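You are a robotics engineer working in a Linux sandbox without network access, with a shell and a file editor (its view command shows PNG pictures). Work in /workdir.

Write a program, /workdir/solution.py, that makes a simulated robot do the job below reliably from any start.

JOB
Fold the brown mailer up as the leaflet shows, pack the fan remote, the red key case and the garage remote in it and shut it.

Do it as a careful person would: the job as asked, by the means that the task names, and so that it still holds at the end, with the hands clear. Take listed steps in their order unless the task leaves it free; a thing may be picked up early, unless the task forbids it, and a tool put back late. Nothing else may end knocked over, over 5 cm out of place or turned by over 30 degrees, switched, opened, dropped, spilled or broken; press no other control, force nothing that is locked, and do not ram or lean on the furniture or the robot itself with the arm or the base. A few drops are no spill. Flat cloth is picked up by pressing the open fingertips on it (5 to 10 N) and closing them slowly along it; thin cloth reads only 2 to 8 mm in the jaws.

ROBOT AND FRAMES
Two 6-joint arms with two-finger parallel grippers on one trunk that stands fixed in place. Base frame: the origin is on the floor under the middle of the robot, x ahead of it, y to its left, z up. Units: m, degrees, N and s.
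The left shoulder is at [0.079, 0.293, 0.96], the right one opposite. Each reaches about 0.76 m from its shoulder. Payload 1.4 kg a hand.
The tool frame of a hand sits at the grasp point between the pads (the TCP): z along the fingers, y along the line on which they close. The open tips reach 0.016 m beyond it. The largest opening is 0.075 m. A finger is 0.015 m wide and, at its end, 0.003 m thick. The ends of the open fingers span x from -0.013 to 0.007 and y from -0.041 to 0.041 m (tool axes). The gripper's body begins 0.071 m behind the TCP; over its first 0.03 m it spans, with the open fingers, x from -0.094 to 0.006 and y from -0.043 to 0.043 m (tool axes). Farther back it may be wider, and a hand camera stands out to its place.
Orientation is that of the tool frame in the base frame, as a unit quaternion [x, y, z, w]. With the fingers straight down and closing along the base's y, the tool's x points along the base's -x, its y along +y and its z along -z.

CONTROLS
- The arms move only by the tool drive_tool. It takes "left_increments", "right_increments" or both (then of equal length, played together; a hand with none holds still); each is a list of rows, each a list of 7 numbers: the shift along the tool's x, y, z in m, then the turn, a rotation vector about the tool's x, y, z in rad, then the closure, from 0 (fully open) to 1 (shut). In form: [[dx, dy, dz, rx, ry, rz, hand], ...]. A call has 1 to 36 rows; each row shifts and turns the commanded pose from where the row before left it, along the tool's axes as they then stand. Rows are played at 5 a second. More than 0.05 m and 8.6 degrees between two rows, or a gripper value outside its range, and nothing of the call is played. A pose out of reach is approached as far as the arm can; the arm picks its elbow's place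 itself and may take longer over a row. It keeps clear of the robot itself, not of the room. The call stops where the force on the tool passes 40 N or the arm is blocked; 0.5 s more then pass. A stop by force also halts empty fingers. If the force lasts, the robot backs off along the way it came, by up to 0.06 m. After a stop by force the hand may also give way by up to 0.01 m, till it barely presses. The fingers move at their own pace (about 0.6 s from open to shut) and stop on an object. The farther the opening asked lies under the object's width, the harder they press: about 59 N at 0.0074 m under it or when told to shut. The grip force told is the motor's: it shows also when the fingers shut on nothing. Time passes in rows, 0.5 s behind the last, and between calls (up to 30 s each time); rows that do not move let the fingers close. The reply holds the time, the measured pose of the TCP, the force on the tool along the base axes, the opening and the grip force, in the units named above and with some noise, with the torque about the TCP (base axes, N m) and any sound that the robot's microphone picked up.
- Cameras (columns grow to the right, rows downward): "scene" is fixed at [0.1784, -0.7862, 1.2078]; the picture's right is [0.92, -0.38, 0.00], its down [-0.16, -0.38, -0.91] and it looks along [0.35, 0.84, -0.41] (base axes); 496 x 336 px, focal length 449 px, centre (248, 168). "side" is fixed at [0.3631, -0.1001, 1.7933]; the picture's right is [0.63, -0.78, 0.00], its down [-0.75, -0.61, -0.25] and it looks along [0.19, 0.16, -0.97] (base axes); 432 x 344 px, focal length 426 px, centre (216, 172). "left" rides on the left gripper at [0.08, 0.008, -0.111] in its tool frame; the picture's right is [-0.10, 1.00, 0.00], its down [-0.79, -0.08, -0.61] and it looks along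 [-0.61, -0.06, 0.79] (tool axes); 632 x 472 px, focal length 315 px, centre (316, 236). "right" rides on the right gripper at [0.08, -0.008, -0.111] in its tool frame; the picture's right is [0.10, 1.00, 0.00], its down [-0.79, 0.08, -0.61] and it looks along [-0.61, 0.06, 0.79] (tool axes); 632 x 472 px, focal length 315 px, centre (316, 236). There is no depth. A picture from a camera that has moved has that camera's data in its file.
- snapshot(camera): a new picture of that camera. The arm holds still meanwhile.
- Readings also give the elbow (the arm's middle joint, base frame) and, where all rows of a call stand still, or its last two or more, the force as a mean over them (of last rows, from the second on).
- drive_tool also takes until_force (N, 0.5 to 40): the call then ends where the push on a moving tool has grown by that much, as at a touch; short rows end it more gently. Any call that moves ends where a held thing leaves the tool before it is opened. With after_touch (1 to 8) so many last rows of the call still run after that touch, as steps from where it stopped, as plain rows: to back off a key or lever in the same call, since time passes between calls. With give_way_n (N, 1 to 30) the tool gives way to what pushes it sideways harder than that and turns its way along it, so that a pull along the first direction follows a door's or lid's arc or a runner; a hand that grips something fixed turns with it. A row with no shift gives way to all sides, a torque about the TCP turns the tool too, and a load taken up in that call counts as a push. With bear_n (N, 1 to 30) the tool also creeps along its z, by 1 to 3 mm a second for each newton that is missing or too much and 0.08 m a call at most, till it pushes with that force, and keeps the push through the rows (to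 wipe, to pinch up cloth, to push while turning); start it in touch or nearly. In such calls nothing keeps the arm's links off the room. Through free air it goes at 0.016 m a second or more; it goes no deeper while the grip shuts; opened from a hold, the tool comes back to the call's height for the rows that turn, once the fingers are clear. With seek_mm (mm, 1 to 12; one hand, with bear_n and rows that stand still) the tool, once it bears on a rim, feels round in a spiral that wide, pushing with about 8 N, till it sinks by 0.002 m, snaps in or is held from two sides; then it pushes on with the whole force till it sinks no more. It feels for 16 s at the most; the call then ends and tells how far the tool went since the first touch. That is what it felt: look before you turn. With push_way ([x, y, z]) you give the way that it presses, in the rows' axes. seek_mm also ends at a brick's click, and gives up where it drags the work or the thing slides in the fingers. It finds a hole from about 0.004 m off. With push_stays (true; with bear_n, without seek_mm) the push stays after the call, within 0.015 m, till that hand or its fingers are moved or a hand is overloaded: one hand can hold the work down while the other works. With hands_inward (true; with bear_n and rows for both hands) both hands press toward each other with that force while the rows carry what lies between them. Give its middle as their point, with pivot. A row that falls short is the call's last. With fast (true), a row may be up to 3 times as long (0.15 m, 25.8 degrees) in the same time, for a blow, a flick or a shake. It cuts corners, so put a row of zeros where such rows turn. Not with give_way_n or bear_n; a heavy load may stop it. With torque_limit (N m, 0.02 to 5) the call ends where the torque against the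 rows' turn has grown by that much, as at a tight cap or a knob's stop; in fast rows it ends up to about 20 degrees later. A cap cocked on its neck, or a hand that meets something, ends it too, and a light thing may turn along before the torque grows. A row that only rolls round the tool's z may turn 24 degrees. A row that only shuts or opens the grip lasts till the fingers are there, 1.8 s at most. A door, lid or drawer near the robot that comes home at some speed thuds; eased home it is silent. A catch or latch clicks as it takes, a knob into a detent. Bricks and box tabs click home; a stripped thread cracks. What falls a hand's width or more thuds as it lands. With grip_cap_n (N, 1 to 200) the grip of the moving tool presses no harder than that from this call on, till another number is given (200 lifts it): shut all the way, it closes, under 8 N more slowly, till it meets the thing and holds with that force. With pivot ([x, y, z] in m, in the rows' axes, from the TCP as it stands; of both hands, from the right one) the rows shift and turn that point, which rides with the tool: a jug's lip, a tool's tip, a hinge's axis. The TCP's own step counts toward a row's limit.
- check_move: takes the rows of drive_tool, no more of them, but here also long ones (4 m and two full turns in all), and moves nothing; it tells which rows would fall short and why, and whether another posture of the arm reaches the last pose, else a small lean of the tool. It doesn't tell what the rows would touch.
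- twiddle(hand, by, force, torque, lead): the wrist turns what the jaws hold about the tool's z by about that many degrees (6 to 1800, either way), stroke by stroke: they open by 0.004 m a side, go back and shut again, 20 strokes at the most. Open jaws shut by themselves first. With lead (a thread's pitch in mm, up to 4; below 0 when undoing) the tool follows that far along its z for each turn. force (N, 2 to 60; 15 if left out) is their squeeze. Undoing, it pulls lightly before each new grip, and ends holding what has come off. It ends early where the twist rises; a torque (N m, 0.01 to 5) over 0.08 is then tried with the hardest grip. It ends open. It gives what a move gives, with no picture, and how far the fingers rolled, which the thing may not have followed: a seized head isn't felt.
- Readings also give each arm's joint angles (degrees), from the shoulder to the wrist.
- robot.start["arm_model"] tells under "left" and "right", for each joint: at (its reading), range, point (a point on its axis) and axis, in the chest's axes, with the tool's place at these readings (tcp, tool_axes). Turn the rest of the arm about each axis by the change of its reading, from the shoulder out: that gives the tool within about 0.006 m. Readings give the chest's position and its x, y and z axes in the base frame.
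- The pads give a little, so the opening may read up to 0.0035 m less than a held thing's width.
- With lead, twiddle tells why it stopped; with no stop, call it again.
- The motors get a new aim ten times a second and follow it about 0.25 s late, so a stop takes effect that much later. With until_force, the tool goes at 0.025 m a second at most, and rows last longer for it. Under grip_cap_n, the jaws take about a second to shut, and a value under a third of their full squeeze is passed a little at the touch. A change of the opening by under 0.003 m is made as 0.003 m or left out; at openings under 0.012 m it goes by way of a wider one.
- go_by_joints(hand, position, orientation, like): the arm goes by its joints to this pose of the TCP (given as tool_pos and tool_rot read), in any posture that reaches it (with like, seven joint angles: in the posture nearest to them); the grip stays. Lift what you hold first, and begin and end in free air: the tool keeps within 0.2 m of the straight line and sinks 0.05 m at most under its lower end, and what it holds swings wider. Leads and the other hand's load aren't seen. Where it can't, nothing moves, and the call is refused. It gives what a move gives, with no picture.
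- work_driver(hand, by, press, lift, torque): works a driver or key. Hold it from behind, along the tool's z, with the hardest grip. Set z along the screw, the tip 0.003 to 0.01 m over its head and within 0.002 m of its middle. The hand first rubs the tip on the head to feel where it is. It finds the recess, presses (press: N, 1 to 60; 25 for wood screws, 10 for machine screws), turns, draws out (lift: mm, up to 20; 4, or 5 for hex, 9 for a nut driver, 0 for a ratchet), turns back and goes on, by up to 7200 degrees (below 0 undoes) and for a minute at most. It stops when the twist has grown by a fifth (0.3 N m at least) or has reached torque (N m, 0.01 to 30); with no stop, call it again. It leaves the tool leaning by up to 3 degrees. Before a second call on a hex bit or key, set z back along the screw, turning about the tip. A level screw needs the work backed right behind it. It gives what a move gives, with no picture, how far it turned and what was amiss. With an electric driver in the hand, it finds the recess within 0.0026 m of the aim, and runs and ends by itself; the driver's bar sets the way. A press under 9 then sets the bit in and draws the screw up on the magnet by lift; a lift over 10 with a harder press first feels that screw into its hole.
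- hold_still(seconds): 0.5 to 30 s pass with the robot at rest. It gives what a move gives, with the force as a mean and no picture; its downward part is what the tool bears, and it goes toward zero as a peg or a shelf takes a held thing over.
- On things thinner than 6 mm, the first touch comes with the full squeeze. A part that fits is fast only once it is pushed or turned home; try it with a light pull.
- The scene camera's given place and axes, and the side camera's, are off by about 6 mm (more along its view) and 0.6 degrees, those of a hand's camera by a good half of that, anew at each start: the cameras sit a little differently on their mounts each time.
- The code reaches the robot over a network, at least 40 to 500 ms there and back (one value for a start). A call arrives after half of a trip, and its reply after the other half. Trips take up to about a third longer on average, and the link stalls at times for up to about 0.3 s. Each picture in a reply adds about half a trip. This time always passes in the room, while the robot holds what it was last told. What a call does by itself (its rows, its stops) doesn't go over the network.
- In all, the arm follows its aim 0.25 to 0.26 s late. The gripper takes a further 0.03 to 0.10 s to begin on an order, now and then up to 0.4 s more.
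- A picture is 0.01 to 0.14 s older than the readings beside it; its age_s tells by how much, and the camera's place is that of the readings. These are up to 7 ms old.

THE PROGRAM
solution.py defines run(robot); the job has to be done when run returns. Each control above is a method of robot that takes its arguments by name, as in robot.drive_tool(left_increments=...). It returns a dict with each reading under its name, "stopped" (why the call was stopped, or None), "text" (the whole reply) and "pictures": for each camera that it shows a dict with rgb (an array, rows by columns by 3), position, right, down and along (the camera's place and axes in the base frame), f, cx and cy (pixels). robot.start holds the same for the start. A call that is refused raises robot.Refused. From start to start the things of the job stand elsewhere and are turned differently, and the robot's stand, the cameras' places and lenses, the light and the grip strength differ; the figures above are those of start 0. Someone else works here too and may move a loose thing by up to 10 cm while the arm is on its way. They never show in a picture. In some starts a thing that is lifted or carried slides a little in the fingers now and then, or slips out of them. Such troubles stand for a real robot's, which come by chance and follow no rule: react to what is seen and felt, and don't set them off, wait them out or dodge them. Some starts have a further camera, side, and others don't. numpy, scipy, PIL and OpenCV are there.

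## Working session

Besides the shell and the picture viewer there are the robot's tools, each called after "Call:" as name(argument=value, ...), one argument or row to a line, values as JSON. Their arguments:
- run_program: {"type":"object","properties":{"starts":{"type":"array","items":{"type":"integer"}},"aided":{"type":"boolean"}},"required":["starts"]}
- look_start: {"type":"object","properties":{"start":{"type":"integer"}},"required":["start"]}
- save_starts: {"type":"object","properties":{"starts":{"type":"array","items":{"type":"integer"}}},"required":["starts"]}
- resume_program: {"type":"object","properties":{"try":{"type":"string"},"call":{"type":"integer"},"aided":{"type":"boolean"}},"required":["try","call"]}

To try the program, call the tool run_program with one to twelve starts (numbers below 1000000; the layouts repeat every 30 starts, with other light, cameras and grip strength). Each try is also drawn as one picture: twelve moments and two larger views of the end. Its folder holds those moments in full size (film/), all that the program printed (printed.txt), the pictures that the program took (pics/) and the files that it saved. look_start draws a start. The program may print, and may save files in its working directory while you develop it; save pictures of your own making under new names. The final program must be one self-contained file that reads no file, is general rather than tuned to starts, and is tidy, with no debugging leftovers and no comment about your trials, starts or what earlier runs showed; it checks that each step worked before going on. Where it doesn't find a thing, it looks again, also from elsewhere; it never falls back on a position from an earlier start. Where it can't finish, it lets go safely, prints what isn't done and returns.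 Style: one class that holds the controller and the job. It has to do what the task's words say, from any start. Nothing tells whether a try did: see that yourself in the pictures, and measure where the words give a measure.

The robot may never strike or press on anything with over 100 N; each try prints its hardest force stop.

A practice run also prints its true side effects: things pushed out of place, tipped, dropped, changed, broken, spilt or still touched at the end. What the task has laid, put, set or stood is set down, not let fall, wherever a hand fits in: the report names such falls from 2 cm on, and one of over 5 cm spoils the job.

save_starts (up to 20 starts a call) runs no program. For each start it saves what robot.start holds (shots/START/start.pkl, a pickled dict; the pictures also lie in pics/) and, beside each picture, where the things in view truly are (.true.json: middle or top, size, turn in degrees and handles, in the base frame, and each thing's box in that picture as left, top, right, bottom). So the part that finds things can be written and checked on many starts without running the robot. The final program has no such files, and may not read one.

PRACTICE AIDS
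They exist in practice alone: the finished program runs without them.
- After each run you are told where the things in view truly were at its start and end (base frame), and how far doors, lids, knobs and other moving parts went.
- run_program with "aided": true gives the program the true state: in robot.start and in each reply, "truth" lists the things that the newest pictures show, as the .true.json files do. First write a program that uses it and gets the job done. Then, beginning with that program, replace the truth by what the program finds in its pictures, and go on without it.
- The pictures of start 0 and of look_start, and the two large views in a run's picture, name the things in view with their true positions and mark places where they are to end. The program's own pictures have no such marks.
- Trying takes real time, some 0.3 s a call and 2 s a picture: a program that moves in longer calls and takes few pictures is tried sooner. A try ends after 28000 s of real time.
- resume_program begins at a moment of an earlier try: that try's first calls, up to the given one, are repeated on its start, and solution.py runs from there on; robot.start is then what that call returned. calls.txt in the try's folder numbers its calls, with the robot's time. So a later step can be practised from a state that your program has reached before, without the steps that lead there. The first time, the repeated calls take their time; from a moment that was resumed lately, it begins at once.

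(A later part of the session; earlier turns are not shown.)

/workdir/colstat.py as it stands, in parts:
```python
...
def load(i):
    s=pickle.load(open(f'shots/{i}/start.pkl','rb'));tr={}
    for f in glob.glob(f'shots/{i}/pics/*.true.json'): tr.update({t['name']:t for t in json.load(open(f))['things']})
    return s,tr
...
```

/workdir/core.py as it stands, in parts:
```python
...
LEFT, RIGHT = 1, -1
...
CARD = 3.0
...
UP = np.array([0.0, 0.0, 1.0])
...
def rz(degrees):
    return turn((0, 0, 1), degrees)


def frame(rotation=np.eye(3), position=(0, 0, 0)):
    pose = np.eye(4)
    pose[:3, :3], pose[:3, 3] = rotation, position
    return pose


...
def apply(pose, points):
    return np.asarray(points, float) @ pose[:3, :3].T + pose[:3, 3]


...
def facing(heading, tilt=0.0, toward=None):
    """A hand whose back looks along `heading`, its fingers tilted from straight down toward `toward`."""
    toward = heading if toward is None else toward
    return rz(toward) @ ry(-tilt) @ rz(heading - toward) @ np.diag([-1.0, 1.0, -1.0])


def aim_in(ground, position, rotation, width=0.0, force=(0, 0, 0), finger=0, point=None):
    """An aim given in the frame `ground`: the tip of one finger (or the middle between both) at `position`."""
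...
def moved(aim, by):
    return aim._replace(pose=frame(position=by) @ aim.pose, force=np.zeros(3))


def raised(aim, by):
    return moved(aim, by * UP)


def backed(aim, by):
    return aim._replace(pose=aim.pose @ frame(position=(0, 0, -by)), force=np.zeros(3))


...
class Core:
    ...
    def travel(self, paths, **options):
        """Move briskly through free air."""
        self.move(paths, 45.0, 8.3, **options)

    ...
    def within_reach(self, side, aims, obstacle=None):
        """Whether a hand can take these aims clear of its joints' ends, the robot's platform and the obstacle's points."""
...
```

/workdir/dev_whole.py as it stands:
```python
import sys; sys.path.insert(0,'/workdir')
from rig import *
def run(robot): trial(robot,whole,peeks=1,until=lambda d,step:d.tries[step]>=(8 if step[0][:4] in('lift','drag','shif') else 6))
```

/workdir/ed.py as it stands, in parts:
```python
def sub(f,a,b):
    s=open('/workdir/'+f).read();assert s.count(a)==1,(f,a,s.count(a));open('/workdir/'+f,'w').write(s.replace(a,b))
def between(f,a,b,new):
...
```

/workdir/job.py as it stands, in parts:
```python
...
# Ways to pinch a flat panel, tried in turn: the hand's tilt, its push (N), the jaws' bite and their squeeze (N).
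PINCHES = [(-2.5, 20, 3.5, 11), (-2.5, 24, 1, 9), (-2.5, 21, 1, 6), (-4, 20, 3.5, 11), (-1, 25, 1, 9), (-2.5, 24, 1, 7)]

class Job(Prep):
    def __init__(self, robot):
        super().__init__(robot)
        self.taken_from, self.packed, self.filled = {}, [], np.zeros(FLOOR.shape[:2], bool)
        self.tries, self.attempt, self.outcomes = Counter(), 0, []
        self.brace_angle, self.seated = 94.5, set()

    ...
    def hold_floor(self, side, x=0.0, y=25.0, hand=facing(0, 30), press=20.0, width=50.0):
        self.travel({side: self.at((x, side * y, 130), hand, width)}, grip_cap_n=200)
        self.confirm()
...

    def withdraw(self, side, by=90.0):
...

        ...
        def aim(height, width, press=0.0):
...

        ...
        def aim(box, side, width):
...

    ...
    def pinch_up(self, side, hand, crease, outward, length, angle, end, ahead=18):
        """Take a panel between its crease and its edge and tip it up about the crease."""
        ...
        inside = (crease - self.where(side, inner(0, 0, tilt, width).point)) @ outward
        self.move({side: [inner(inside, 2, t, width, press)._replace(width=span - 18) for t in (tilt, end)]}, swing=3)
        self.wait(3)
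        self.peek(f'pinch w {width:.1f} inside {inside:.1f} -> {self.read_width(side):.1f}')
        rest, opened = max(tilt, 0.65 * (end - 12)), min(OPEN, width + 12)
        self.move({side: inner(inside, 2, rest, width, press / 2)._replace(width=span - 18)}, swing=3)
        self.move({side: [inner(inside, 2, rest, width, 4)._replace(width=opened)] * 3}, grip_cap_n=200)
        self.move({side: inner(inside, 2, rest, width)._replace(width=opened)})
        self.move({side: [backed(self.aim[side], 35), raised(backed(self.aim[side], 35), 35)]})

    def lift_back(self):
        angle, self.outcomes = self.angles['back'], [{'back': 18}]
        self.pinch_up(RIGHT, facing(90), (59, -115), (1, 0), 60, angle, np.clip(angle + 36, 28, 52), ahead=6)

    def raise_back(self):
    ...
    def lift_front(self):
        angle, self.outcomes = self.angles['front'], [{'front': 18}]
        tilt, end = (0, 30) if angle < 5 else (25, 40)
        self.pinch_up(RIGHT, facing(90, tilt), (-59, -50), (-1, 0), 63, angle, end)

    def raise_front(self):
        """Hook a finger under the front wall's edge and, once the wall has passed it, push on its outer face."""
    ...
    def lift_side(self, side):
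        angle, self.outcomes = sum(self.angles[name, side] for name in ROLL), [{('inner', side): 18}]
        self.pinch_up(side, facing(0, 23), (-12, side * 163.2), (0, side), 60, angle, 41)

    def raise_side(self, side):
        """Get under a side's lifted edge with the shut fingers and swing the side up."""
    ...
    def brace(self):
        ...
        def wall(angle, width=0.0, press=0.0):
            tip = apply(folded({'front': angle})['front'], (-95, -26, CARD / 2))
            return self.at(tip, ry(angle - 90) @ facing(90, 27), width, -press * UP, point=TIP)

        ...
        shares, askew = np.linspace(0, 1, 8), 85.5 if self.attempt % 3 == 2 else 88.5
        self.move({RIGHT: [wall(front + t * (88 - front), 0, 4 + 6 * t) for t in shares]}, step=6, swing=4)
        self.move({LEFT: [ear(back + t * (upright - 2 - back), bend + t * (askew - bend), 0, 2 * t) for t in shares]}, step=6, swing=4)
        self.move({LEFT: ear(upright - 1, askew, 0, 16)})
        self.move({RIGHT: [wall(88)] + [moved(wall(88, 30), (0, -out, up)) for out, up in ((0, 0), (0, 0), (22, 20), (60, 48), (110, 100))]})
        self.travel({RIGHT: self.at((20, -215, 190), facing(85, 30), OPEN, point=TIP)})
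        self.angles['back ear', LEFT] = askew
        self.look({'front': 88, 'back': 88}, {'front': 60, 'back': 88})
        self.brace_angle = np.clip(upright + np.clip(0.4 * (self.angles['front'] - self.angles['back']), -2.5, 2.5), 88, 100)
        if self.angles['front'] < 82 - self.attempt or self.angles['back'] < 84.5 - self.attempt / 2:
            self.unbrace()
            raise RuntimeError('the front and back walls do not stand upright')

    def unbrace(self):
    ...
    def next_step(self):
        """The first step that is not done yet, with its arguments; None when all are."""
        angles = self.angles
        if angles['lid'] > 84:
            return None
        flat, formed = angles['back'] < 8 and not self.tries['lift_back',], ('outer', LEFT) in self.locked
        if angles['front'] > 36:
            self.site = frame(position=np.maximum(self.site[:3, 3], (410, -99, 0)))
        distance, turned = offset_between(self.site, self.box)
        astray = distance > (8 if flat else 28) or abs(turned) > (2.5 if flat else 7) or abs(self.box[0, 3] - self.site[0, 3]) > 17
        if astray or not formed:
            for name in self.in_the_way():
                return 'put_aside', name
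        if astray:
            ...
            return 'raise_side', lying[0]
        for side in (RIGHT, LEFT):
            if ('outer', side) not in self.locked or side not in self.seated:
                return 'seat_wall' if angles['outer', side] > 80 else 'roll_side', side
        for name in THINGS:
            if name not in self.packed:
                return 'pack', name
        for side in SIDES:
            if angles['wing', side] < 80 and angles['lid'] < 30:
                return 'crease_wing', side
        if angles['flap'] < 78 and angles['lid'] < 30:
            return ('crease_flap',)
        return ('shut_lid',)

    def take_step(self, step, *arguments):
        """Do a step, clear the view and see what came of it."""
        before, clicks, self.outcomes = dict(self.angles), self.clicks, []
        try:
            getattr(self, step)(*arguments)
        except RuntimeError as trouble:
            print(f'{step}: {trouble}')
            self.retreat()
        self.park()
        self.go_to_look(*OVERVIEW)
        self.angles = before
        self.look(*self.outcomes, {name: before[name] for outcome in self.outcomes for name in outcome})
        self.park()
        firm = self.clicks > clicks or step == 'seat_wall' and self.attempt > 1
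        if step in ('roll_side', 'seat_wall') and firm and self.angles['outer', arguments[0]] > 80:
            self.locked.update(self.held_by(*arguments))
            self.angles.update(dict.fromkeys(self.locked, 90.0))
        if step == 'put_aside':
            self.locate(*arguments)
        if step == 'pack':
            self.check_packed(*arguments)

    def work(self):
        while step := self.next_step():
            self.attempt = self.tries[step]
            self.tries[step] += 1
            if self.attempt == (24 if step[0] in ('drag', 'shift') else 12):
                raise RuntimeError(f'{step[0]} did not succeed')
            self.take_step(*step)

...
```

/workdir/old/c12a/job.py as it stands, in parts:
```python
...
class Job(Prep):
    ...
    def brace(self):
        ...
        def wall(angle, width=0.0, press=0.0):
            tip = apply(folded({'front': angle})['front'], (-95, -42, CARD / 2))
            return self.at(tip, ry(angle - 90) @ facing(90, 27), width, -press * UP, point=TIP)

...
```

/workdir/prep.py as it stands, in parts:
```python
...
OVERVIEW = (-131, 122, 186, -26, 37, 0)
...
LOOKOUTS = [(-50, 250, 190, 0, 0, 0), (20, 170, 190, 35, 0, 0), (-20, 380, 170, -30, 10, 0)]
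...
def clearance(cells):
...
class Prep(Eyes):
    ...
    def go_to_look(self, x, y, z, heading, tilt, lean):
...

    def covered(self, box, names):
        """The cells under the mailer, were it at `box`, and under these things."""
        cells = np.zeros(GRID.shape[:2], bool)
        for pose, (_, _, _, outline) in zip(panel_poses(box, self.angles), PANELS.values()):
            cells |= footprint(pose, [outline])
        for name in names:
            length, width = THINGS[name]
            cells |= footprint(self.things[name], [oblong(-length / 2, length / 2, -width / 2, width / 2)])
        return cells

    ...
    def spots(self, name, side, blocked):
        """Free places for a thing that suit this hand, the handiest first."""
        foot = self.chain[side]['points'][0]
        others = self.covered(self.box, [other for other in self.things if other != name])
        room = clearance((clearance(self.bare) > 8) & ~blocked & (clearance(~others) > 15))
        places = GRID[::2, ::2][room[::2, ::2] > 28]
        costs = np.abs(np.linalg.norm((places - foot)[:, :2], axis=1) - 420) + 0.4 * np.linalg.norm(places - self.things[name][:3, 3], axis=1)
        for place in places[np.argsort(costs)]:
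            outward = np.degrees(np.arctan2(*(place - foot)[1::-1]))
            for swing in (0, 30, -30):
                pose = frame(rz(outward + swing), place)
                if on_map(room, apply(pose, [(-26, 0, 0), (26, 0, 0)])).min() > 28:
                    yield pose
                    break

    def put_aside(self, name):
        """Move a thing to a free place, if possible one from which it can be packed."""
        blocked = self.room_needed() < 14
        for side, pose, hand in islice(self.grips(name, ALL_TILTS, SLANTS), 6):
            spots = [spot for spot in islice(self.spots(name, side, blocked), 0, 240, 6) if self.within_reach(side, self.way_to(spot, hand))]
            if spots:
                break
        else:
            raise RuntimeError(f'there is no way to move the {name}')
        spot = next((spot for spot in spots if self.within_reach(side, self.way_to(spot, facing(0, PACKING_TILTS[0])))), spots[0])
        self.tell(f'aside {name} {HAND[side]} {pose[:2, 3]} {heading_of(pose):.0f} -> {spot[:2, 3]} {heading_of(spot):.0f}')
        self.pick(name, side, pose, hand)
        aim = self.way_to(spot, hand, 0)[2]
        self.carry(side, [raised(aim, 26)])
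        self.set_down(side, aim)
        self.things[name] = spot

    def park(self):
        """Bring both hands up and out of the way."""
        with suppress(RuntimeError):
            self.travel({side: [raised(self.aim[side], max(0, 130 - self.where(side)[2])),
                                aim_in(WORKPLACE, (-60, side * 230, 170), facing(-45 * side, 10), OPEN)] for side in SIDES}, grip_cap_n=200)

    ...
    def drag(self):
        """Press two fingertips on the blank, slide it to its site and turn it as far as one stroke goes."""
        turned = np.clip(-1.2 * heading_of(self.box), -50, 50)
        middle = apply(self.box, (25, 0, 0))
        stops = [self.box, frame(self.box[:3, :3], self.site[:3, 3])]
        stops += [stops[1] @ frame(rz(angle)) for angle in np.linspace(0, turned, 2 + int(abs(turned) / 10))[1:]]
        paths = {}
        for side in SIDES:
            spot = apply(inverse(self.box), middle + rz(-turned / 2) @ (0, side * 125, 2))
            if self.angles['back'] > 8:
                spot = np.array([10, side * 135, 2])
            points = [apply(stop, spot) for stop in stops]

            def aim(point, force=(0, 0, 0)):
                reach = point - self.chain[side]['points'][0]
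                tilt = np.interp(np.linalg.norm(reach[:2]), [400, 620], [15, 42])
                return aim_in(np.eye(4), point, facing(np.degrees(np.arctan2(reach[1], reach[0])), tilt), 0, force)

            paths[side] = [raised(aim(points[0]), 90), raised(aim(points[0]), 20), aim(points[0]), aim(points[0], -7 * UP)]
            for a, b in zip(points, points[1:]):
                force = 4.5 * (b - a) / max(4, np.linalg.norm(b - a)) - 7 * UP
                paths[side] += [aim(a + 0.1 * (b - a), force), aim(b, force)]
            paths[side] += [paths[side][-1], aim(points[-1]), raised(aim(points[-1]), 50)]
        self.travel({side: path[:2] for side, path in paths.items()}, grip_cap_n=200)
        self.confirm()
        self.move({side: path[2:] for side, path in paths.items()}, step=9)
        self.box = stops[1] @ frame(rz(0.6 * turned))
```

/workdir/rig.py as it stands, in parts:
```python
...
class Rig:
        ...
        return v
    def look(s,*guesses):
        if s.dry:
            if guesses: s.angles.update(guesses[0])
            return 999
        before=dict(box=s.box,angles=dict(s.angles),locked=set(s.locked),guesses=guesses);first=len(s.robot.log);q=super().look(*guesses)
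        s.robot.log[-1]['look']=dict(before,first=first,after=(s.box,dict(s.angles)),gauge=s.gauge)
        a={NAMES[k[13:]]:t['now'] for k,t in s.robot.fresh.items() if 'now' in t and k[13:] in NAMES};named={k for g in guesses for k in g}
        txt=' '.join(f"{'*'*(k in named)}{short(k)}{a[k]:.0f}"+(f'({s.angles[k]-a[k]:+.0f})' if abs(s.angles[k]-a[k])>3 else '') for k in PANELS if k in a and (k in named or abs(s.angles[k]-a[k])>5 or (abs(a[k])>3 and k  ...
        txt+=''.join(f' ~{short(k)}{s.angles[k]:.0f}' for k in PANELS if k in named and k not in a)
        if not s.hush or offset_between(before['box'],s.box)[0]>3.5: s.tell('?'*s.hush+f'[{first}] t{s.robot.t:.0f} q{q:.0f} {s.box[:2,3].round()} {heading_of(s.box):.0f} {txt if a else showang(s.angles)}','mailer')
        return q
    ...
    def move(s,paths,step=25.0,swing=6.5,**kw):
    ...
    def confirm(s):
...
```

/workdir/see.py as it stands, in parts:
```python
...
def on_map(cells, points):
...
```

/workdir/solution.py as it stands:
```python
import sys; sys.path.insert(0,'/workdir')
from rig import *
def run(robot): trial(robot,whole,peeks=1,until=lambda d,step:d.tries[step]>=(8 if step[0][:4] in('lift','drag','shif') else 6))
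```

```bash
cd /workdir && cat see.py
```

```text
from core import *

# A picture with its camera's pose; `tint` holds log red/green and blue/green over the table's, and log brightness.
View = namedtuple('View', 'pose f centre tint joints')
# Flat panels of one thickness: a millimetre map of which lies where, and points along their rims.
Shape = namedtuple('Shape', 'thickness labels panel points normals')
# The rim points that a camera sees: where, the picture's direction across them, and whether a panel lies beyond.
Contour = namedtuple('Contour', 'panel points across backed')


def label_at(labels, points):
    cells = np.clip(points[..., :2] + 300.5, 0, 599).astype(int)
    return labels[cells[..., 0], cells[..., 1]]


def shape(outlines, thickness, spacing):
    labels, rim = np.full((600, 600), -1, np.int8), []
    for index, outline in enumerate(outlines):
        corners = np.array(outline, float)
        cv2.fillPoly(labels, [np.rint(corners[:, ::-1] + 300).astype(np.int32)], index)
        sense = np.sign(cv2.contourArea(corners.astype(np.float32), True))
        for a, b in zip(corners, np.roll(corners, -1, 0)):
            length = np.linalg.norm(b - a)
            count = int(length / spacing + 0.4)
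            rim += [(index, *(a + (b - a) * (i + 0.5) / count), thickness / 2, *(sense * (b - a)[::-1] * (1, -1) / length), 0)
                    for i in range(count)]
    rim = np.array(rim)
    rim = rim[label_at(labels, rim[:, 1:4] + 1.5 * rim[:, 4:]) <= rim[:, 0]]
    return Shape(thickness, labels, rim[:, 0].astype(int), rim[:, 1:4], rim[:, 4:])


def slab(length, width, corner=6.0):
    x, y = length / 2, width / 2
    quarter = [(x, y - corner), (x - corner, y)]
    half = quarter + [(-a, b) for a, b in quarter[::-1]]
    return shape([half + [(a, -b) for a, b in half[::-1]]], 17.0, 5.0)


BLANK = shape([panel[3] for panel in PANELS.values()], CARD, 8.0)
SAGGING = ('front', 'back', ('outer', LEFT), ('outer', RIGHT))
THINGS = {'red key case': (82, 42), 'fan remote': (88, 40), 'garage remote': (72, 40)}
CELL = 5
GRID = np.dstack([*np.meshgrid(np.arange(100, 900, CELL), np.arange(-600, 600, CELL), indexing='ij'),
                  np.full((160, 240), TABLE)])
FLOOR = np.dstack([*np.meshgrid(np.arange(-38, 44), np.arange(-72, 73), indexing='ij'), np.full((82, 145), 18)])
SHAPES = {'mailer': BLANK, **{name: slab(*size) for name, size in THINGS.items()}}


def ramp(values, low, high):
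    return np.clip((values - low) / (high - low), 0, 1)


def colours(view, name):
    """For each pixel: how much it looks like this thing, how much like what the thing lies on, and its brightness."""
    red, blue, light = np.moveaxis(view.tint, 2, 0)
    warmth, purple = ramp(2.53 * red - 1.62 * blue, 0.2, 0.8), 0.54 * red + 0.84 * blue
    foreign, dark = ramp(purple, 0.04, 0.12), ramp(light, -0.7, -1.2)
    if name == 'mailer':
        own, ground = warmth * ramp(red, 0.8, 0.6) * ramp(purple, 0.2, 0.1), (1 - warmth) * (1 - foreign) * (1 - dark)
    elif name == 'red key case':
        own, ground = ramp(purple, 0.08, 0.22) * ramp(red, 0.2, 0.35), ramp(purple, 0.16, 0.06) * (1 - dark)
    else:
        if name == 'fan remote':
            foreign = ramp(purple + 0.15 * np.maximum(light, 0), 0.04, 0.11)
            own = foreign * ramp(light, -0.6, -0.2)
        else:
            own = np.maximum(dark, foreign * ramp(light, 0.1, -0.2))
        own, ground = own * ramp(red, 0.4, 0.25), (1 - foreign) * (1 - dark)
    return np.dstack([own, ground, light]).astype(np.float32)


def project(view, points):
    return view.centre + view.f * points[..., :2] / np.maximum(points[..., 2:], 1)


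def pixels(image, places):
    return cv2.remap(image, places.astype(np.float32), None, cv2.INTER_LINEAR)


def contents(view, box):
    """The square millimetres of the mailer's floor on which something lies."""
    red, blue, light = np.moveaxis(pixels(view.tint, project(view, apply(inverse(view.pose) @ box, FLOOR))), 2, 0)
    card = (2.53 * red - 1.62 * blue > 0.8) & (red < 0.75) & (light > -2.1)
    return cv2.blur(card.astype(np.float32), (9, 9)) < 0.45


def placed(poses, panel, points):
    return np.einsum('nij,nj->ni', poses[panel, :3, :3], points) + poses[panel, :3, 3]


def nearest_panel(body, poses, rays):
    """Which panel each of a camera's rays meets first, or -1."""
    eyes = -np.einsum('pji,pj->pi', poses[:, :3, :3], poses[:, :3, 3])
    ways = rays @ poses[:, :3, :3]
    depth = (body.thickness / 2 - eyes[:, 2:]) / (ways[..., 2] + 1e-9)
    hit = (label_at(body.labels, eyes[:, None] + depth[..., None] * ways) == np.arange(len(poses))[:, None]) & (depth > 0)
    return np.where(hit.any(0), np.where(hit, depth, np.inf).argmin(0), -1)


def contour(body, poses):
    """The rim of a body whose panels have these poses in a camera's frame."""
    points, axes = placed(poses, body.panel, body.points), poses[body.panel, :3, :3]
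    outward = np.einsum('nij,nj->ni', axes, body.normals)
    across = np.cross(points, np.cross(axes[:, :, 2], outward))
    across *= np.sign(np.sum(across * outward, 1))[:, None] / (np.linalg.norm(across, axis=1)[:, None] + 1e-9)
    inside, outside = np.split(nearest_panel(body, poses, np.r_[points - 2 * across, points + 2 * across]), 2)
    seen = (inside == body.panel) & (outside != body.panel) & (points[:, 2] > 60)
    bent = np.sum(axes[:, :, 2] * poses[outside, :3, 2], 1) < 0.97
    lift = np.sum((points - poses[outside, :3, 3]) * poses[outside, :3, 2], 1) - body.thickness / 2
    seen &= (outside < 0) | bent | (np.abs(lift) > 6)
    rim = body.points + np.outer(np.sign(np.sum(across * axes[:, :, 2], 1)), (0, 0, body.thickness / 2))
    across = across[seen, :2]
    return Contour(body.panel[seen], rim[seen], across / np.linalg.norm(across, axis=1)[:, None], outside[seen] >= 0)


def evidence(image, rim, places, reach):
    """How much the picture looks like the rim at these places, judged `reach` pixels to either side of them."""
    step = reach[:, None] * rim.across
    (own, ground, light), (beyond, ground_beyond, light_beyond) = (
        np.moveaxis(pixels(image, places + sign * step), 2, 0) for sign in (-1, 1))
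    shade = beyond * np.tanh(np.abs(light - light_beyond) / 0.25)
    edge = np.where(rim.backed, 0.9 * shade - 0.2 * beyond - 0.5 * ground_beyond,
                    0.5 + 0.5 * ground_beyond + 0.6 * shade - beyond)
    return own * edge - ground


def score(body, views, images, poses, reach, shifts=np.zeros((1, 3))):
    """The evidence for a body with these panel poses, for each of the shifts; `reach` in millimetres."""
    total = np.zeros(len(shifts))
    for view, image in zip(views, images):
        local = inverse(view.pose) @ poses
        rim = contour(body, local)
        if len(rim.panel):
            points = placed(local, rim.panel, rim.points)
            places = project(view, points + (shifts @ view.pose[:3, :3])[:, None])
            total += evidence(image, rim, places, np.maximum(1.3, reach * view.f / points[:, 2])).sum(1)
    return total


def on_map(cells, points):
    index = np.clip(np.rint((points - GRID[0, 0])[..., :2] / CELL).astype(int), 0, np.array(cells.shape) - 1)
    return cells[index[..., 0], index[..., 1]]


def search(body, views, images, poses, centre, radius, turns, step, allowed=None):
    """The best of the body's places on a grid, as a move in the table's plane; `turns` are about `centre`."""
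    line = step * np.arange(-(radius // step), radius // step + 1)
    shifts = np.array([(x, y, 0) for x in line for y in line])
    if allowed is not None:
        shifts = shifts[on_map(allowed, centre + shifts) | ~shifts.any(1)]
    moves = [frame(position=centre) @ frame(rz(angle)) @ frame(position=-centre) for angle in turns]
    scores = np.array([score(body, views, images, move @ poses, 0.8 * step, shifts) for move in moves])
    best = np.unravel_index(scores.argmax(), scores.shape)
    return frame(position=shifts[best[1]]) @ moves[best[0]], scores[best]


def fit(body, views, images, model, spread, reaches, start=None):
    """Draw a body's rims onto the pictures' edges.

    `model` gives, for deviations of the given spread, the panels' poses in each camera's frame.
    Returns the deviations, their covariance, and how much of the rim was found less what speaks against it.
    """
    x = np.zeros(len(spread)) if start is None else start
    for reach in reaches:
        poses, nudged = model(x), [model(x + 0.01 * unit) for unit in np.eye(len(x))]
        normal, gradient, found = np.diag(1 / np.square(spread)), -x / np.square(spread), 0.0
        for index, (view, image) in enumerate(zip(views, images)):
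            rim = contour(body, poses[index])
            if not len(rim.panel):
                continue
            points = placed(poses[index], rim.panel, rim.points)
            places, scale = project(view, points), view.f / points[:, 2]
            offsets = np.linspace(-1, 1, 21)[:, None] * np.maximum(3, reach * scale)
            strength = evidence(image, rim, places + offsets[..., None] * rim.across, np.maximum(1.3, 0.2 * reach * scale))
            weights = np.maximum(strength - 0.15, 0) ** 2 * np.hanning(23)[1:-1, None]
            miss = (weights * offsets).sum(0) / (weights.sum(0) + 1e-9) / scale
            trust = np.sqrt(weights.max(0)) / (1 + (3 * miss / reach) ** 2) / 4
            slopes = np.array([np.sum((project(view, placed(other[index], rim.panel, rim.points)) - places) * rim.across, 1)
                               for other in nudged]) / (0.01 * scale)
            normal, gradient = normal + (slopes * trust) @ slopes.T, gradient + (slopes * trust) @ miss
            found += max(0, strength[8:13].max(0).sum())
        x = x + np.linalg.solve(normal, gradient)
    return x, np.linalg.inv(normal), found


def nudge(x):
    """A move by three lengths and a rotation vector in degrees."""
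    return frame(spin(np.radians(x[3:6])), x[:3])


def slide(x):
    """A move in the table's plane: x, y and a turn."""
    return frame(rz(x[2]), (x[0], x[1], 0))


def heading_of(pose):
    return np.degrees(np.arctan2(pose[1, 0], pose[0, 0]))


def camera_pose(picture):
    axes = np.c_[picture['right'], picture['down'], picture['along']]
    return frame(Rotation.from_matrix(axes).as_matrix(), 1000 * np.array(picture['position']))


def panel_poses(box, angles):
    return box @ np.array(list(folded(angles).values()))


def offset_between(a, b):
    """How far b lies from a on the table, and by what angle it is turned."""
    return np.linalg.norm(b[:2, 3] - a[:2, 3]), heading_of(inverse(a) @ b)


class Eyes(Core):
    def __init__(self, robot):
        super().__init__(robot)
        cameras = robot.start['pictures']
        self.fixed = [camera for camera in cameras if camera not in HAND.values()]
        self.holder = {side: inverse(self.read_pose(side)) @ camera_pose(cameras[HAND[side]]) for side in SIDES}
        self.lens = {camera: np.eye(4) for camera in cameras}
        self.casts = {}
        self.things = {}
        self.locked = set()

    # ---- seeing ---------------------------------------------------------------------------------

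    def balance(self, camera, rgb):
        """A picture's tint, balanced on the table and the card as this camera has shown them so far."""
        logs = np.log(cv2.GaussianBlur(rgb.astype(np.float32), (0, 0), 0.7) + 8)
        tint = np.dstack([logs[..., 0] - logs[..., 1], logs[..., 2] - logs[..., 1], logs.mean(2)])
        lit = tint[tint[..., 2] > np.log(80)][::3]
        counts = cv2.GaussianBlur(np.histogram2d(*lit[:, :2].T, bins=120, range=[(-0.6, 0.6)] * 2)[0], (0, 0), 2)
        self.casts[camera] = self.casts.get(camera, 0) + np.sqrt(counts[:-28, 18:] * counts[28:, :-18])
        cast = np.array(np.unravel_index(self.casts[camera].argmax(), self.casts[camera].shape)) / 100 - (0.595, 0.415)
        table = lit[np.linalg.norm(lit[:, :2] - cast, axis=1) < 0.05, 2]
        return (tint - (*cast, np.median(table) if len(table) > 200 else np.log(170))).astype(np.float32)

    def view(self, camera, picture=None):
        picture = picture or self.robot.snapshot(camera=camera)['pictures'][camera]
        pose, joints = camera_pose(picture), None
        for side in SIDES:
            if camera == HAND[side]:
                joints = self.solve(side, pose @ inverse(self.holder[side]), self.read_joints(side))[0]
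                pose = self.true_pose(side, joints) @ self.holder[side]
        return View(pose @ self.lens[camera], picture['f'], np.array([picture['cx'], picture['cy']]) - 0.5,
                    self.balance(camera, picture['rgb']), joints)

    def views_of(self, point):
        """New pictures from the fixed cameras and from each hand that looks toward the point."""
        seen = {side: apply(inverse(self.true_pose(side) @ self.holder[side]), point) for side in SIDES}
        hands = [HAND[side] for side, (x, y, z) in seen.items() if 120 < z < 600 and abs(x) < z and abs(y) < 0.75 * z]
        return [self.view(camera) for camera in self.fixed + hands]

    def find(self, name, views, pose, radius):
        """Where a flat-lying thing is within `radius` of `pose`, and how much of its rim shows there."""
        body, images = SHAPES[name], [colours(view, name) for view in views]
        if name == 'mailer':
            panels, rounds = panel_poses(np.eye(4), {}), [(radius, range(0, 360, 10), 20), (21, range(-6, 7, 2), 7)]
        else:
            panels, rounds = np.eye(4)[None], [(radius, range(0, 180, 20), 9, self.open_table), (12, range(-15, 16, 5), 4)]
        for grid in rounds:
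            pose = search(body, views, images, pose @ panels, pose[:3, 3], *grid)[0] @ pose
        x, _, found = fit(body, views, images, lambda x: [inverse(view.pose) @ pose @ slide(x) @ panels for view in views],
                          [20, 20, 10], (12, 8, 6))
        return pose @ slide(x), found

    def follow(self, views, images, box, expected):
        """How well a mailer near this pose and these crease angles can explain the pictures; its pose; its angles."""
        prior = {**self.angles, **expected}
        spread = {name: 25.0 if expected.get(name, 90) != 90 else 6.0 if name in SAGGING else 3.0
                  for name in prior if name not in self.locked}
        angles = dict(prior)
        for reach, step, width in ((5, 6, 3.0), (3, 3, 1.5)):
            box = search(BLANK, views, images, panel_poses(box, angles), box[:3, 3], 3 * reach, (-step / 2, 0, step / 2), reach)[0] @ box
            for name, sigma in spread.items():
                count = width * sigma // step
                angles[name] = max(np.clip(angles[name] + step * np.arange(-count, count + 1), -3, 135), key=lambda angle: score(
                    BLANK, views, images, panel_poses(box, {**angles, name: angle}), reach) - ((angle - prior[name]) / sigma) ** 2)

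        def state(x):
            return box @ slide(x), {**prior, **{name: prior[name] + change for name, change in zip(spread, x[3:])}}

        def model(x):
            poses = panel_poses(*state(x))
            return [inverse(view.pose) @ poses for view in views]

        x = fit(BLANK, views, images, model, [10, 10, 4, *spread.values()], (8, 6, 5),
                np.r_[0, 0, 0, [angles[name] - prior[name] for name in spread]])[0]
        return score(BLANK, views, images, panel_poses(*state(x)), 3)[0], *state(x)

    def look(self, *guesses):
        """Bring the mailer's pose and angles up to date; each guess names creases that may have changed much."""
        views, guesses = self.views_of(self.box[:3, 3] + 40 * UP), guesses or [{}]
        images = [colours(view, 'mailer') for view in views]
        best = max((self.follow(views, images, self.box, guess) for guess in guesses), key=lambda result: result[0])
        for guess in guesses:
            moved = search(BLANK, views, images, panel_poses(self.box, {**self.angles, **guess}), self.box[:3, 3],
                           120, range(-36, 37, 6), 12)[0] @ self.box
            distance, angle = offset_between(best[1], moved)
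            if distance > 15 or abs(angle) > 7:
                other = self.follow(views, images, moved, guess)
                best = other if other[0] > best[0] + 0.2 * abs(best[0]) + 10 else best
        distance, angle = offset_between(self.box, best[1])
        if distance > 8 or abs(angle) > 3:
            best = max((self.follow(views, images, best[1], guess) for guess in guesses), key=lambda result: result[0])
        _, self.box, self.angles = best
        return best[0]

    def confirm(self):
        """Make sure that the mailer is still where the hands are heading."""
        box, angles = self.box, self.angles
        self.look()
        distance, angle = offset_between(box, self.box)
        self.angles = angles
        if distance > 7 or abs(angle) > 3:
            raise RuntimeError('the mailer was moved')
        self.box = box
```

```bash
cd /workdir && mkdir -p old/c15a && cp core.py see.py prep.py job.py rig.py old/c15a/ && for d in runs/100_start*; do echo -n "$(basename $d): "; grep -v '?\[' $d/trace.txt | grep -o ' q-\?[0-9]*' | tr -d 'q\n'; echo; done; cat ed.py; cat sm.sh; cat t_look.py
```

```text
100_start10:  601 605 600 594 522 556 551 504 510 566 615 705 702 696 671 639 422 658 445 601 605 500 507 472 458 444 440 447 447 457 400
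100_start11:  627 625 491 489 516 576 521 539 593 627 712 725 723 699 711 656 429 580 559 502 497 475 466 462 462 490 479 447 448 453 457 468 452
100_start14:  478 477 477 476 478 478
100_start17:  568 570 646 638 641 563 574 596 564 556 599 615 722 726 711 706 684 439 673 700 452 708 516 701 494 646 656 574 568 540 527 523 531 546 546 473 472 460 437 441 471 460 466 446
100_start18:  581 494 513 518 542 454 437 459 492 573 579 545 656 645 645 620 614 409 663 440 622 601 528 492 486 469 445 441 449 476 443 426 414
100_start20:  618 619 552 470 451 472 498 520 601 588 709 706 702 677 632 679 674 448 573 603 527 516 499 502 486 479 500 536 524 454 466 446 460 465 453 449 415 400 401
100_start4:  524 529 454 456 467 501 525 609 597 711 695 689 669 646 442 604 559 467 464 444 431 424 439 469 485 471 477 465 450 458 449 447 463 449 447
100_start6:  567 567 523 520 444 440 472 498 596 544 622 626 627 582 570 401 572 549 460 460 446 431 427 442 458 428 396
100_start7:  640 517 529 558 519 520 591 647 740 734 754 740 656 436 655 666 455 624 590 505 499 475 467 455 471 505 522 420
100_start8:  649 624 -144 -16 -2 -2 1 1 1 3
def sub(f,a,b):
    s=open('/workdir/'+f).read();assert s.count(a)==1,(f,a,s.count(a));open('/workdir/'+f,'w').write(s.replace(a,b))
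def between(f,a,b,new):
    s=open('/workdir/'+f).read();i=s.index(a);j=s.index(b,i) if b else len(s);open('/workdir/'+f,'w').write(s[:i]+new+s[j:])
#!/bin/bash
# sm.sh run_start from to : one line per step (last look) + troubles
W=400 /workdir/tr.sh $1 $2 $3 | awk '/^==/{if(h)print h" =>"l; h=$2" "$3" "($4=="call"?"":$4); l=""; next} /^ [0-9]+ \[[0-9]+\] t/{sub(/^ [0-9]+ \[[0-9]+\] t[0-9]+/,""); sub(/\| err.*/,""); l=l $0; next} /^[a-z_]+:/{l=l" !"substr($0,index($0,":")+1,45)} /click/{l=l" CLICK"} END{if(h!~/^end/)print h" =>"l}' | cut -c1-${W:-190}
"offline replay of recorded looks"
import sys,pickle,glob,time
from rig import *
from logs import load,folder
from mont import mont
def cases(run,want=None):
    L=load(run);f=folder(run);steps={l.split()[1]:' '.join(l.split()[2:4]).replace(' call','') for l in open(f+'/trace.txt') if l.startswith('==')};A={k:0. for k in PANELS if k!='floor'}
    for i,e in enumerate(L):
        A.update({NAMES[t['name'][13:]]:t['now'] for t in e['truth'] or [] if 'now' in t and t['name'][13:] in NAMES})
        k=e.get('look')
        if not k or not any(k['guesses']) or (want and not any(w in steps[e['tag']] for w in want)): continue
        d=Job.__new__(Job);d.__dict__.update(pickle.load(open(f"{f}/mark_{e['tag']}.pkl",'rb')));d.box,d.angles,d.locked=k['box'],dict(k['angles']),k['locked']
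        es=L[k['first']:i+1];rgb=[x['pic']['rgb'] for x in es]
        V=[View(x['pose'],x['pic']['f'],np.array([x['pic']['cx'],x['pic']['cy']])-.5,d.balance(x['cam'],r),None) for x,r in zip(es,rgb)]
        d.V=V;d.rgb=rgb;d.cams=[x['cam'] for x in es];d.views_of=lambda p,d=d:d.V
        yield f"{run} {e['tag']} {steps[e['tag']]}",d,k,dict(A)
def draw(v,rgb,poses,half=190,size=330):
    c=apply(inverse(v.pose),poses[0,:3,3]+[20,0,90]);u=project(v,c);k=size/2/(half*v.f/c[2]);M=np.array([[k,0,size/2-k*u[0]],[0,k,size*0.45-k*u[1]]])
    im=cv2.warpAffine(rgb,M,(size,int(size*0.9)),flags=cv2.INTER_CUBIC);local=inverse(v.pose)@poses;rim=contour(BLANK,local)
    for p,b in zip(project(v,placed(local,rim.panel,rim.points))@M[:,:2].T+M[:,2],rim.backed): cv2.circle(im,(int(p[0]*8),int(p[1]*8)),8,(0,255,255) if b else (255,0,0),-1,cv2.LINE_AA,3)
    return im[::-1,::-1] if v.pose[2,1]>0 else im
def one(a):
    out=[]
    for name,d,k,A in cases(*a[:2]):
        if len(a)>2 and a[2]: d.V=[v for v,c in zip(d.V,d.cams) if c!='side']
        q=d.look(*k['guesses']);named=[n for n in PANELS if any(n in g for g in k['guesses'])]
        out.append(f"{name} q{q:.0f} "+' '.join(f'{short(n)}{A[n]:.0f}({d.angles[n]-A[n]:+.0f})' for n in named))
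    return out
if __name__=='__main__':
    ims=[]
    for spec in sys.argv[1:]:
        run,tag=spec.split(':')
        for name,d,k,A in cases(run,['wing','flap','lid']):
            if name.split()[1]==tag: print(name,d.cams);ims+=[draw(v,r,panel_poses(*k['after'])) for v,r in zip(d.V,d.rgb)]
    mont(ims,4,'v/a.png')
```

```bash
cd /workdir && cat > e1.py <<'EOF'
from ed import *
# brace
sub('job.py',"(-95, -26, CARD / 2)","(-95, -42, CARD / 2)")
between('job.py',"        self.brace_angle = np.clip(upright","            self.unbrace()\n            raise","""        front, back = self.angles['front'], self.angles['back'] + self.angles['lid'] / 2
        self.brace_angle = np.clip(upright + (np.clip(0.4 * (88 - back), -2.5, 2.5) if front > 75 else -2.5), 88, 100)
        if front < 82 - self.attempt or abs(back - 87.7) > 3.7 + self.attempt / 2:
""")
sub('job.py',"94.5, set()","93.5, set()")
# pinches
sub('job.py',"(-2.5, 24, 1, 9), (-2.5, 21, 1, 6), (-4, 20, 3.5, 11), (-1, 25, 1, 9), (-2.5, 24, 1, 7)]","(-2.5, 22, 1, 9), (-2.5, 21, 1, 6), (-4, 20, 3.5, 11), (-1, 23, 1, 9), (-2.5, 22, 1, 7)]")
sub('job.py',"""        self.move({side: [backed(self.aim[side], 35), raised(backed(self.aim[side], 35), 35)]})

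    def lift_back(self):
        angle, self.outcomes = self.angles['back'], [{'back': 18}]
        self.pinch_up(RIGHT, facing(90), (59, -115), (1, 0), 60, angle, np.clip(angle + 36, 28, 52), ahead=6)
""","""
    def back_off(self, side):
        self.move({side: [backed(self.aim[side], 35), raised(backed(self.aim[side], 35), 35)]})

    def lift_back(self):
        \"\"\"Tip the back wall up by its right ear; the blank is held down while the fingers leave its slits.\"\"\"
        angle, self.outcomes = self.angles['back'], [{'back': 18}]
        self.pinch_up(RIGHT, facing(90), (59, -115), (1, 0), 60, angle, np.clip(angle + 36, 28, 52), ahead=6)
        self.look(*self.outcomes)
        self.hold_floor(LEFT, 25, 55, facing(-90, 35), 14, 40)
        self.move({RIGHT: moved(self.aim[RIGHT], self.box[:3, :3] @ (0, -60, 8))}, step=12)
        self.back_off(RIGHT)
        self.withdraw(LEFT)
""")
sub('job.py',"""(-59, -50), (-1, 0), 63, angle, end)
""","""(-59, -50), (-1, 0), 63, angle, end)
        self.back_off(RIGHT)
""")
sub('job.py',"""(0, side), 60, angle, 41)
""","""(0, side), 60, angle, 41)
        self.back_off(side)
""")
# no shift with the lid coming down
sub('job.py',"""        if angles['lid'] > 84:
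            return None
""","""        if angles['lid'] > 30 and self.tries['shut_lid',]:
            return ('shut_lid',) if angles['lid'] < 84 else None
""")
sub('job.py',"if angles['wing', side] < 80 and angles['lid'] < 30:","if angles['wing', side] < 80:")
sub('job.py',"if angles['flap'] < 78 and angles['lid'] < 30:","if angles['flap'] < 78:")
sub('job.py',"if self.attempt == (24 if step[0] in ('drag', 'shift') else 12):","if self.attempt == {'drag': 24, 'shift': 24, 'shut_lid': 5}.get(step[0], 12):")
# lost mailer
sub('job.py',"""        self.go_to_look(*OVERVIEW)
        self.angles = before
        self.look(*self.outcomes, {name: before[name] for outcome in self.outcomes for name in outcome})
""","""        self.angles = before
        self.review(*self.outcomes, {name: before[name] for outcome in self.outcomes for name in outcome})
""")
sub('prep.py',"""    def covered(self, box, names):""","""    def review(self, *guesses):
        \"\"\"Look at the mailer with all cameras and, if it is not near its last place, search for it from the lookouts.\"\"\"
        box, angles = self.box, self.angles
        for lookout in (OVERVIEW, *LOOKOUTS):
            self.go_to_look(*lookout)
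            if self.look(*guesses, sweep=NEARBY if lookout == OVERVIEW else ANYWHERE) > 120:
                return
            self.box, self.angles = box, angles
        raise RuntimeError('the mailer was lost from sight')

    def covered(self, box, names):""")
sub('see.py',"def look(self, *guesses):","def look(self, *guesses, sweep=NEARBY):")
sub('see.py',"""self.box[:3, 3],
                           120, range(-36, 37, 6), 12)[0] @ self.box""","""self.box[:3, 3], *sweep)[0] @ self.box""")
sub('see.py',"""SHAPES = {""","""# Grids on which the mailer is searched for: radius, turns, step.
NEARBY, ANYWHERE = (120, range(-36, 37, 6), 12), (280, range(0, 360, 8), 16)
SHAPES = {""")
sub('rig.py',"def look(s,*guesses):","def look(s,*guesses,**kw):")
sub('rig.py',"q=super().look(*guesses)","q=super().look(*guesses,**kw)")
# stroke / draw_near
between('prep.py',"            points = [apply(stop, spot) for stop in stops]",None,"""            strokes[side] = [apply(stop, spot) for stop in stops]
        self.hover_over(strokes)
        self.confirm()
        self.slide_along(strokes)
        self.box = stops[1] @ frame(rz(0.6 * turned))
""")
sub('prep.py',"        paths = {}\n","        strokes = {}\n")
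sub('prep.py',"""            raise RuntimeError(f'there is no way to move the {name}')""","""            return self.draw_near(name)""")
sub('prep.py',"""    def park(self):""","""    def fingertips(self, side, point, force=(0, 0, 0)):
        \"\"\"The aim that puts a hand's shut fingertips on a point, coming from its shoulder.\"\"\"
        reach = point - self.chain[side]['points'][0]
        tilt = np.interp(np.linalg.norm(reach[:2]), [200, 400, 620, 720], [-10, 15, 42, 68])
        return aim_in(np.eye(4), point, facing(np.degrees(np.arctan2(reach[1], reach[0])), tilt), 0, force)

    def hover_over(self, strokes):
        self.travel({side: [raised(self.fingertips(side, points[0]), height) for height in (90, 20)]
                     for side, points in strokes.items()}, grip_cap_n=200)

    def slide_along(self, strokes):
        \"\"\"Press each hand's fingertips on its first point and slide what lies there through the other points.\"\"\"
        paths = {}
        for side, points in strokes.items():
            pushes = [(points[0], 0 * UP), (points[0], -7 * UP)]
            for a, b in zip(points, points[1:]):
                force = 4.5 * (b - a) / max(4, np.linalg.norm(b - a)) - 7 * UP
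                pushes += [(a + 0.1 * (b - a), force), (b, force)]
            pushes += [pushes[-1], (points[-1], 0 * UP), (points[-1] + 50 * UP, 0 * UP)]
            paths[side] = [self.fingertips(side, *push) for push in pushes]
        self.move(paths, step=9)

    def draw_near(self, name):
        \"\"\"Slide a thing that no grip reaches over free table toward where its nearer arm works best.\"\"\"
        pose = self.things[name]
        side, place = LEFT if pose[1, 3] > 0 else RIGHT, pose[:3, 3]
        room = clearance(self.bare & ~self.covered(self.box, set(self.things) - {name}))

        def merit(way):
            reach = np.linalg.norm((place + way - self.chain[side]['points'][0])[:2])
            return np.minimum(on_map(room, place + np.outer((0.4, 0.7, 1), way)), 50).sum() - abs(reach - 420)

        way = max((rz(angle) @ (80, 0, 0) for angle in range(0, 360, 15)), key=merit)
        start = apply(pose, (14 * np.sign(way @ pose[:3, 0]), 0, 14))
        self.hover_over({side: [start]})
        self.slide_along({side: [start, start + way]})
        self.things[name] = frame(position=way) @ pose

    def park(self):""")
sub('prep.py',"[other for other in self.things if other != name]","set(self.things) - {name}")
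EOF
python e1.py && cat t_dry2.py && cat > t_r.py <<'EOF'
from rig import *
import pickle
st=pickle.load(open('shots/0/start.pkl','rb'))
class R: start=st
d=Job(R)
for rad in (150,200,250,300,400,500,600,620,650,680,700,720):
    out=[]
    for ang in (0,-30,-60,30):
        p=d.chain[1]['points'][0]*[1,1,0]+rz(ang)@(rad,0,754)
        a=d.fingertips(1,p)
        out.append(f'{p[0]:.0f}:'+''.join('.#'[d.within_reach(1,[raised(a,h)])] for h in (0,20,90)))
    print(rad,out)
EOF
python t_r.py
```

```text
from rig import *
import io,contextlib
def dry_job(x0=385,y0=-15,yaw=0,mode=True,things=None):
    d=make(Job,Fake(3),dry=mode);d.site=d.box=frame(rz(yaw),(x0,y0,TABLE));d.site=d.box.copy();d.bare=(GRID[...,0]>250)&(GRID[...,0]<720)&(np.abs(GRID[...,1])<440)
    d.things=things or {'red key case':frame(rz(20),(480,-300,TABLE)),'fan remote':frame(rz(-37),(500,250,TABLE)),'garage remote':frame(rz(0),(420,350,TABLE))}
    d.in_the_way=lambda:[]
    d.park();return d
if __name__=='__main__':
    d=dry_job(*eval(sys.argv[1]));d.quiet=('.',);d.work()
150 ['210:###', '190:..#', '135:..#', '190:..#']
200 ['260:###', '233:###', '160:..#', '233:###']
250 ['310:###', '277:###', '185:..#', '277:###']
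300 ['360:###', '320:###', '210:..#', '320:###']
400 ['460:###', '406:###', '260:###', '406:###']
500 ['560:###', '493:###', '310:###', '493:###']
600 ['660:###', '580:###', '360:###', '580:###']
620 ['680:###', '597:###', '370:###', '597:###']
650 ['710:###', '623:###', '385:###', '623:###']
680 ['740:###', '649:###', '400:###', '649:###']
700 ['760:###', '666:###', '410:###', '666:###']
720 ['780:###', '684:###', '420:###', '684:###']
```

```bash
cd /workdir && python - <<'EOF'
from ed import *
sub('prep.py',"[200, 400, 620, 720], [-10, 15, 42, 68]","[200, 300, 400, 620, 720], [-10, 15, 15, 42, 68]")
EOF
python t_dry2.py "(405,-15,0)" | cut -c1-150 | grep -B1 -v '^==' ; python t_dry2.py "(392,-30,5)" | cut -c1-150 | grep -B1 -v '^=='
```

```text
== 15 pack red key case call 259 t 0.0 real 7
  260 hover red key case 99 0.0 0.0
== 16 pack fan remote call 274 t 0.0 real 7
  275 hover fan remote 99 0.0 0.0
== 17 pack garage remote call 289 t 0.0 real 8
  290 hover garage remote 99 0.0 0.0
== 02 raise_back call 20 t 0.0 real 0
  WARN 24 STOOD -1 left
--
== 16 pack red key case call 267 t 0.0 real 7
  268 hover red key case 99 0.0 0.0
== 17 pack fan remote call 282 t 0.0 real 7
  283 hover fan remote 99 0.0 0.0
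== 18 pack garage remote call 297 t 0.0 real 8
  298 hover garage remote 99 0.0 0.0
```

```bash
cd /workdir && cp dev_whole.py solution.py
```

```text
(no output)
```

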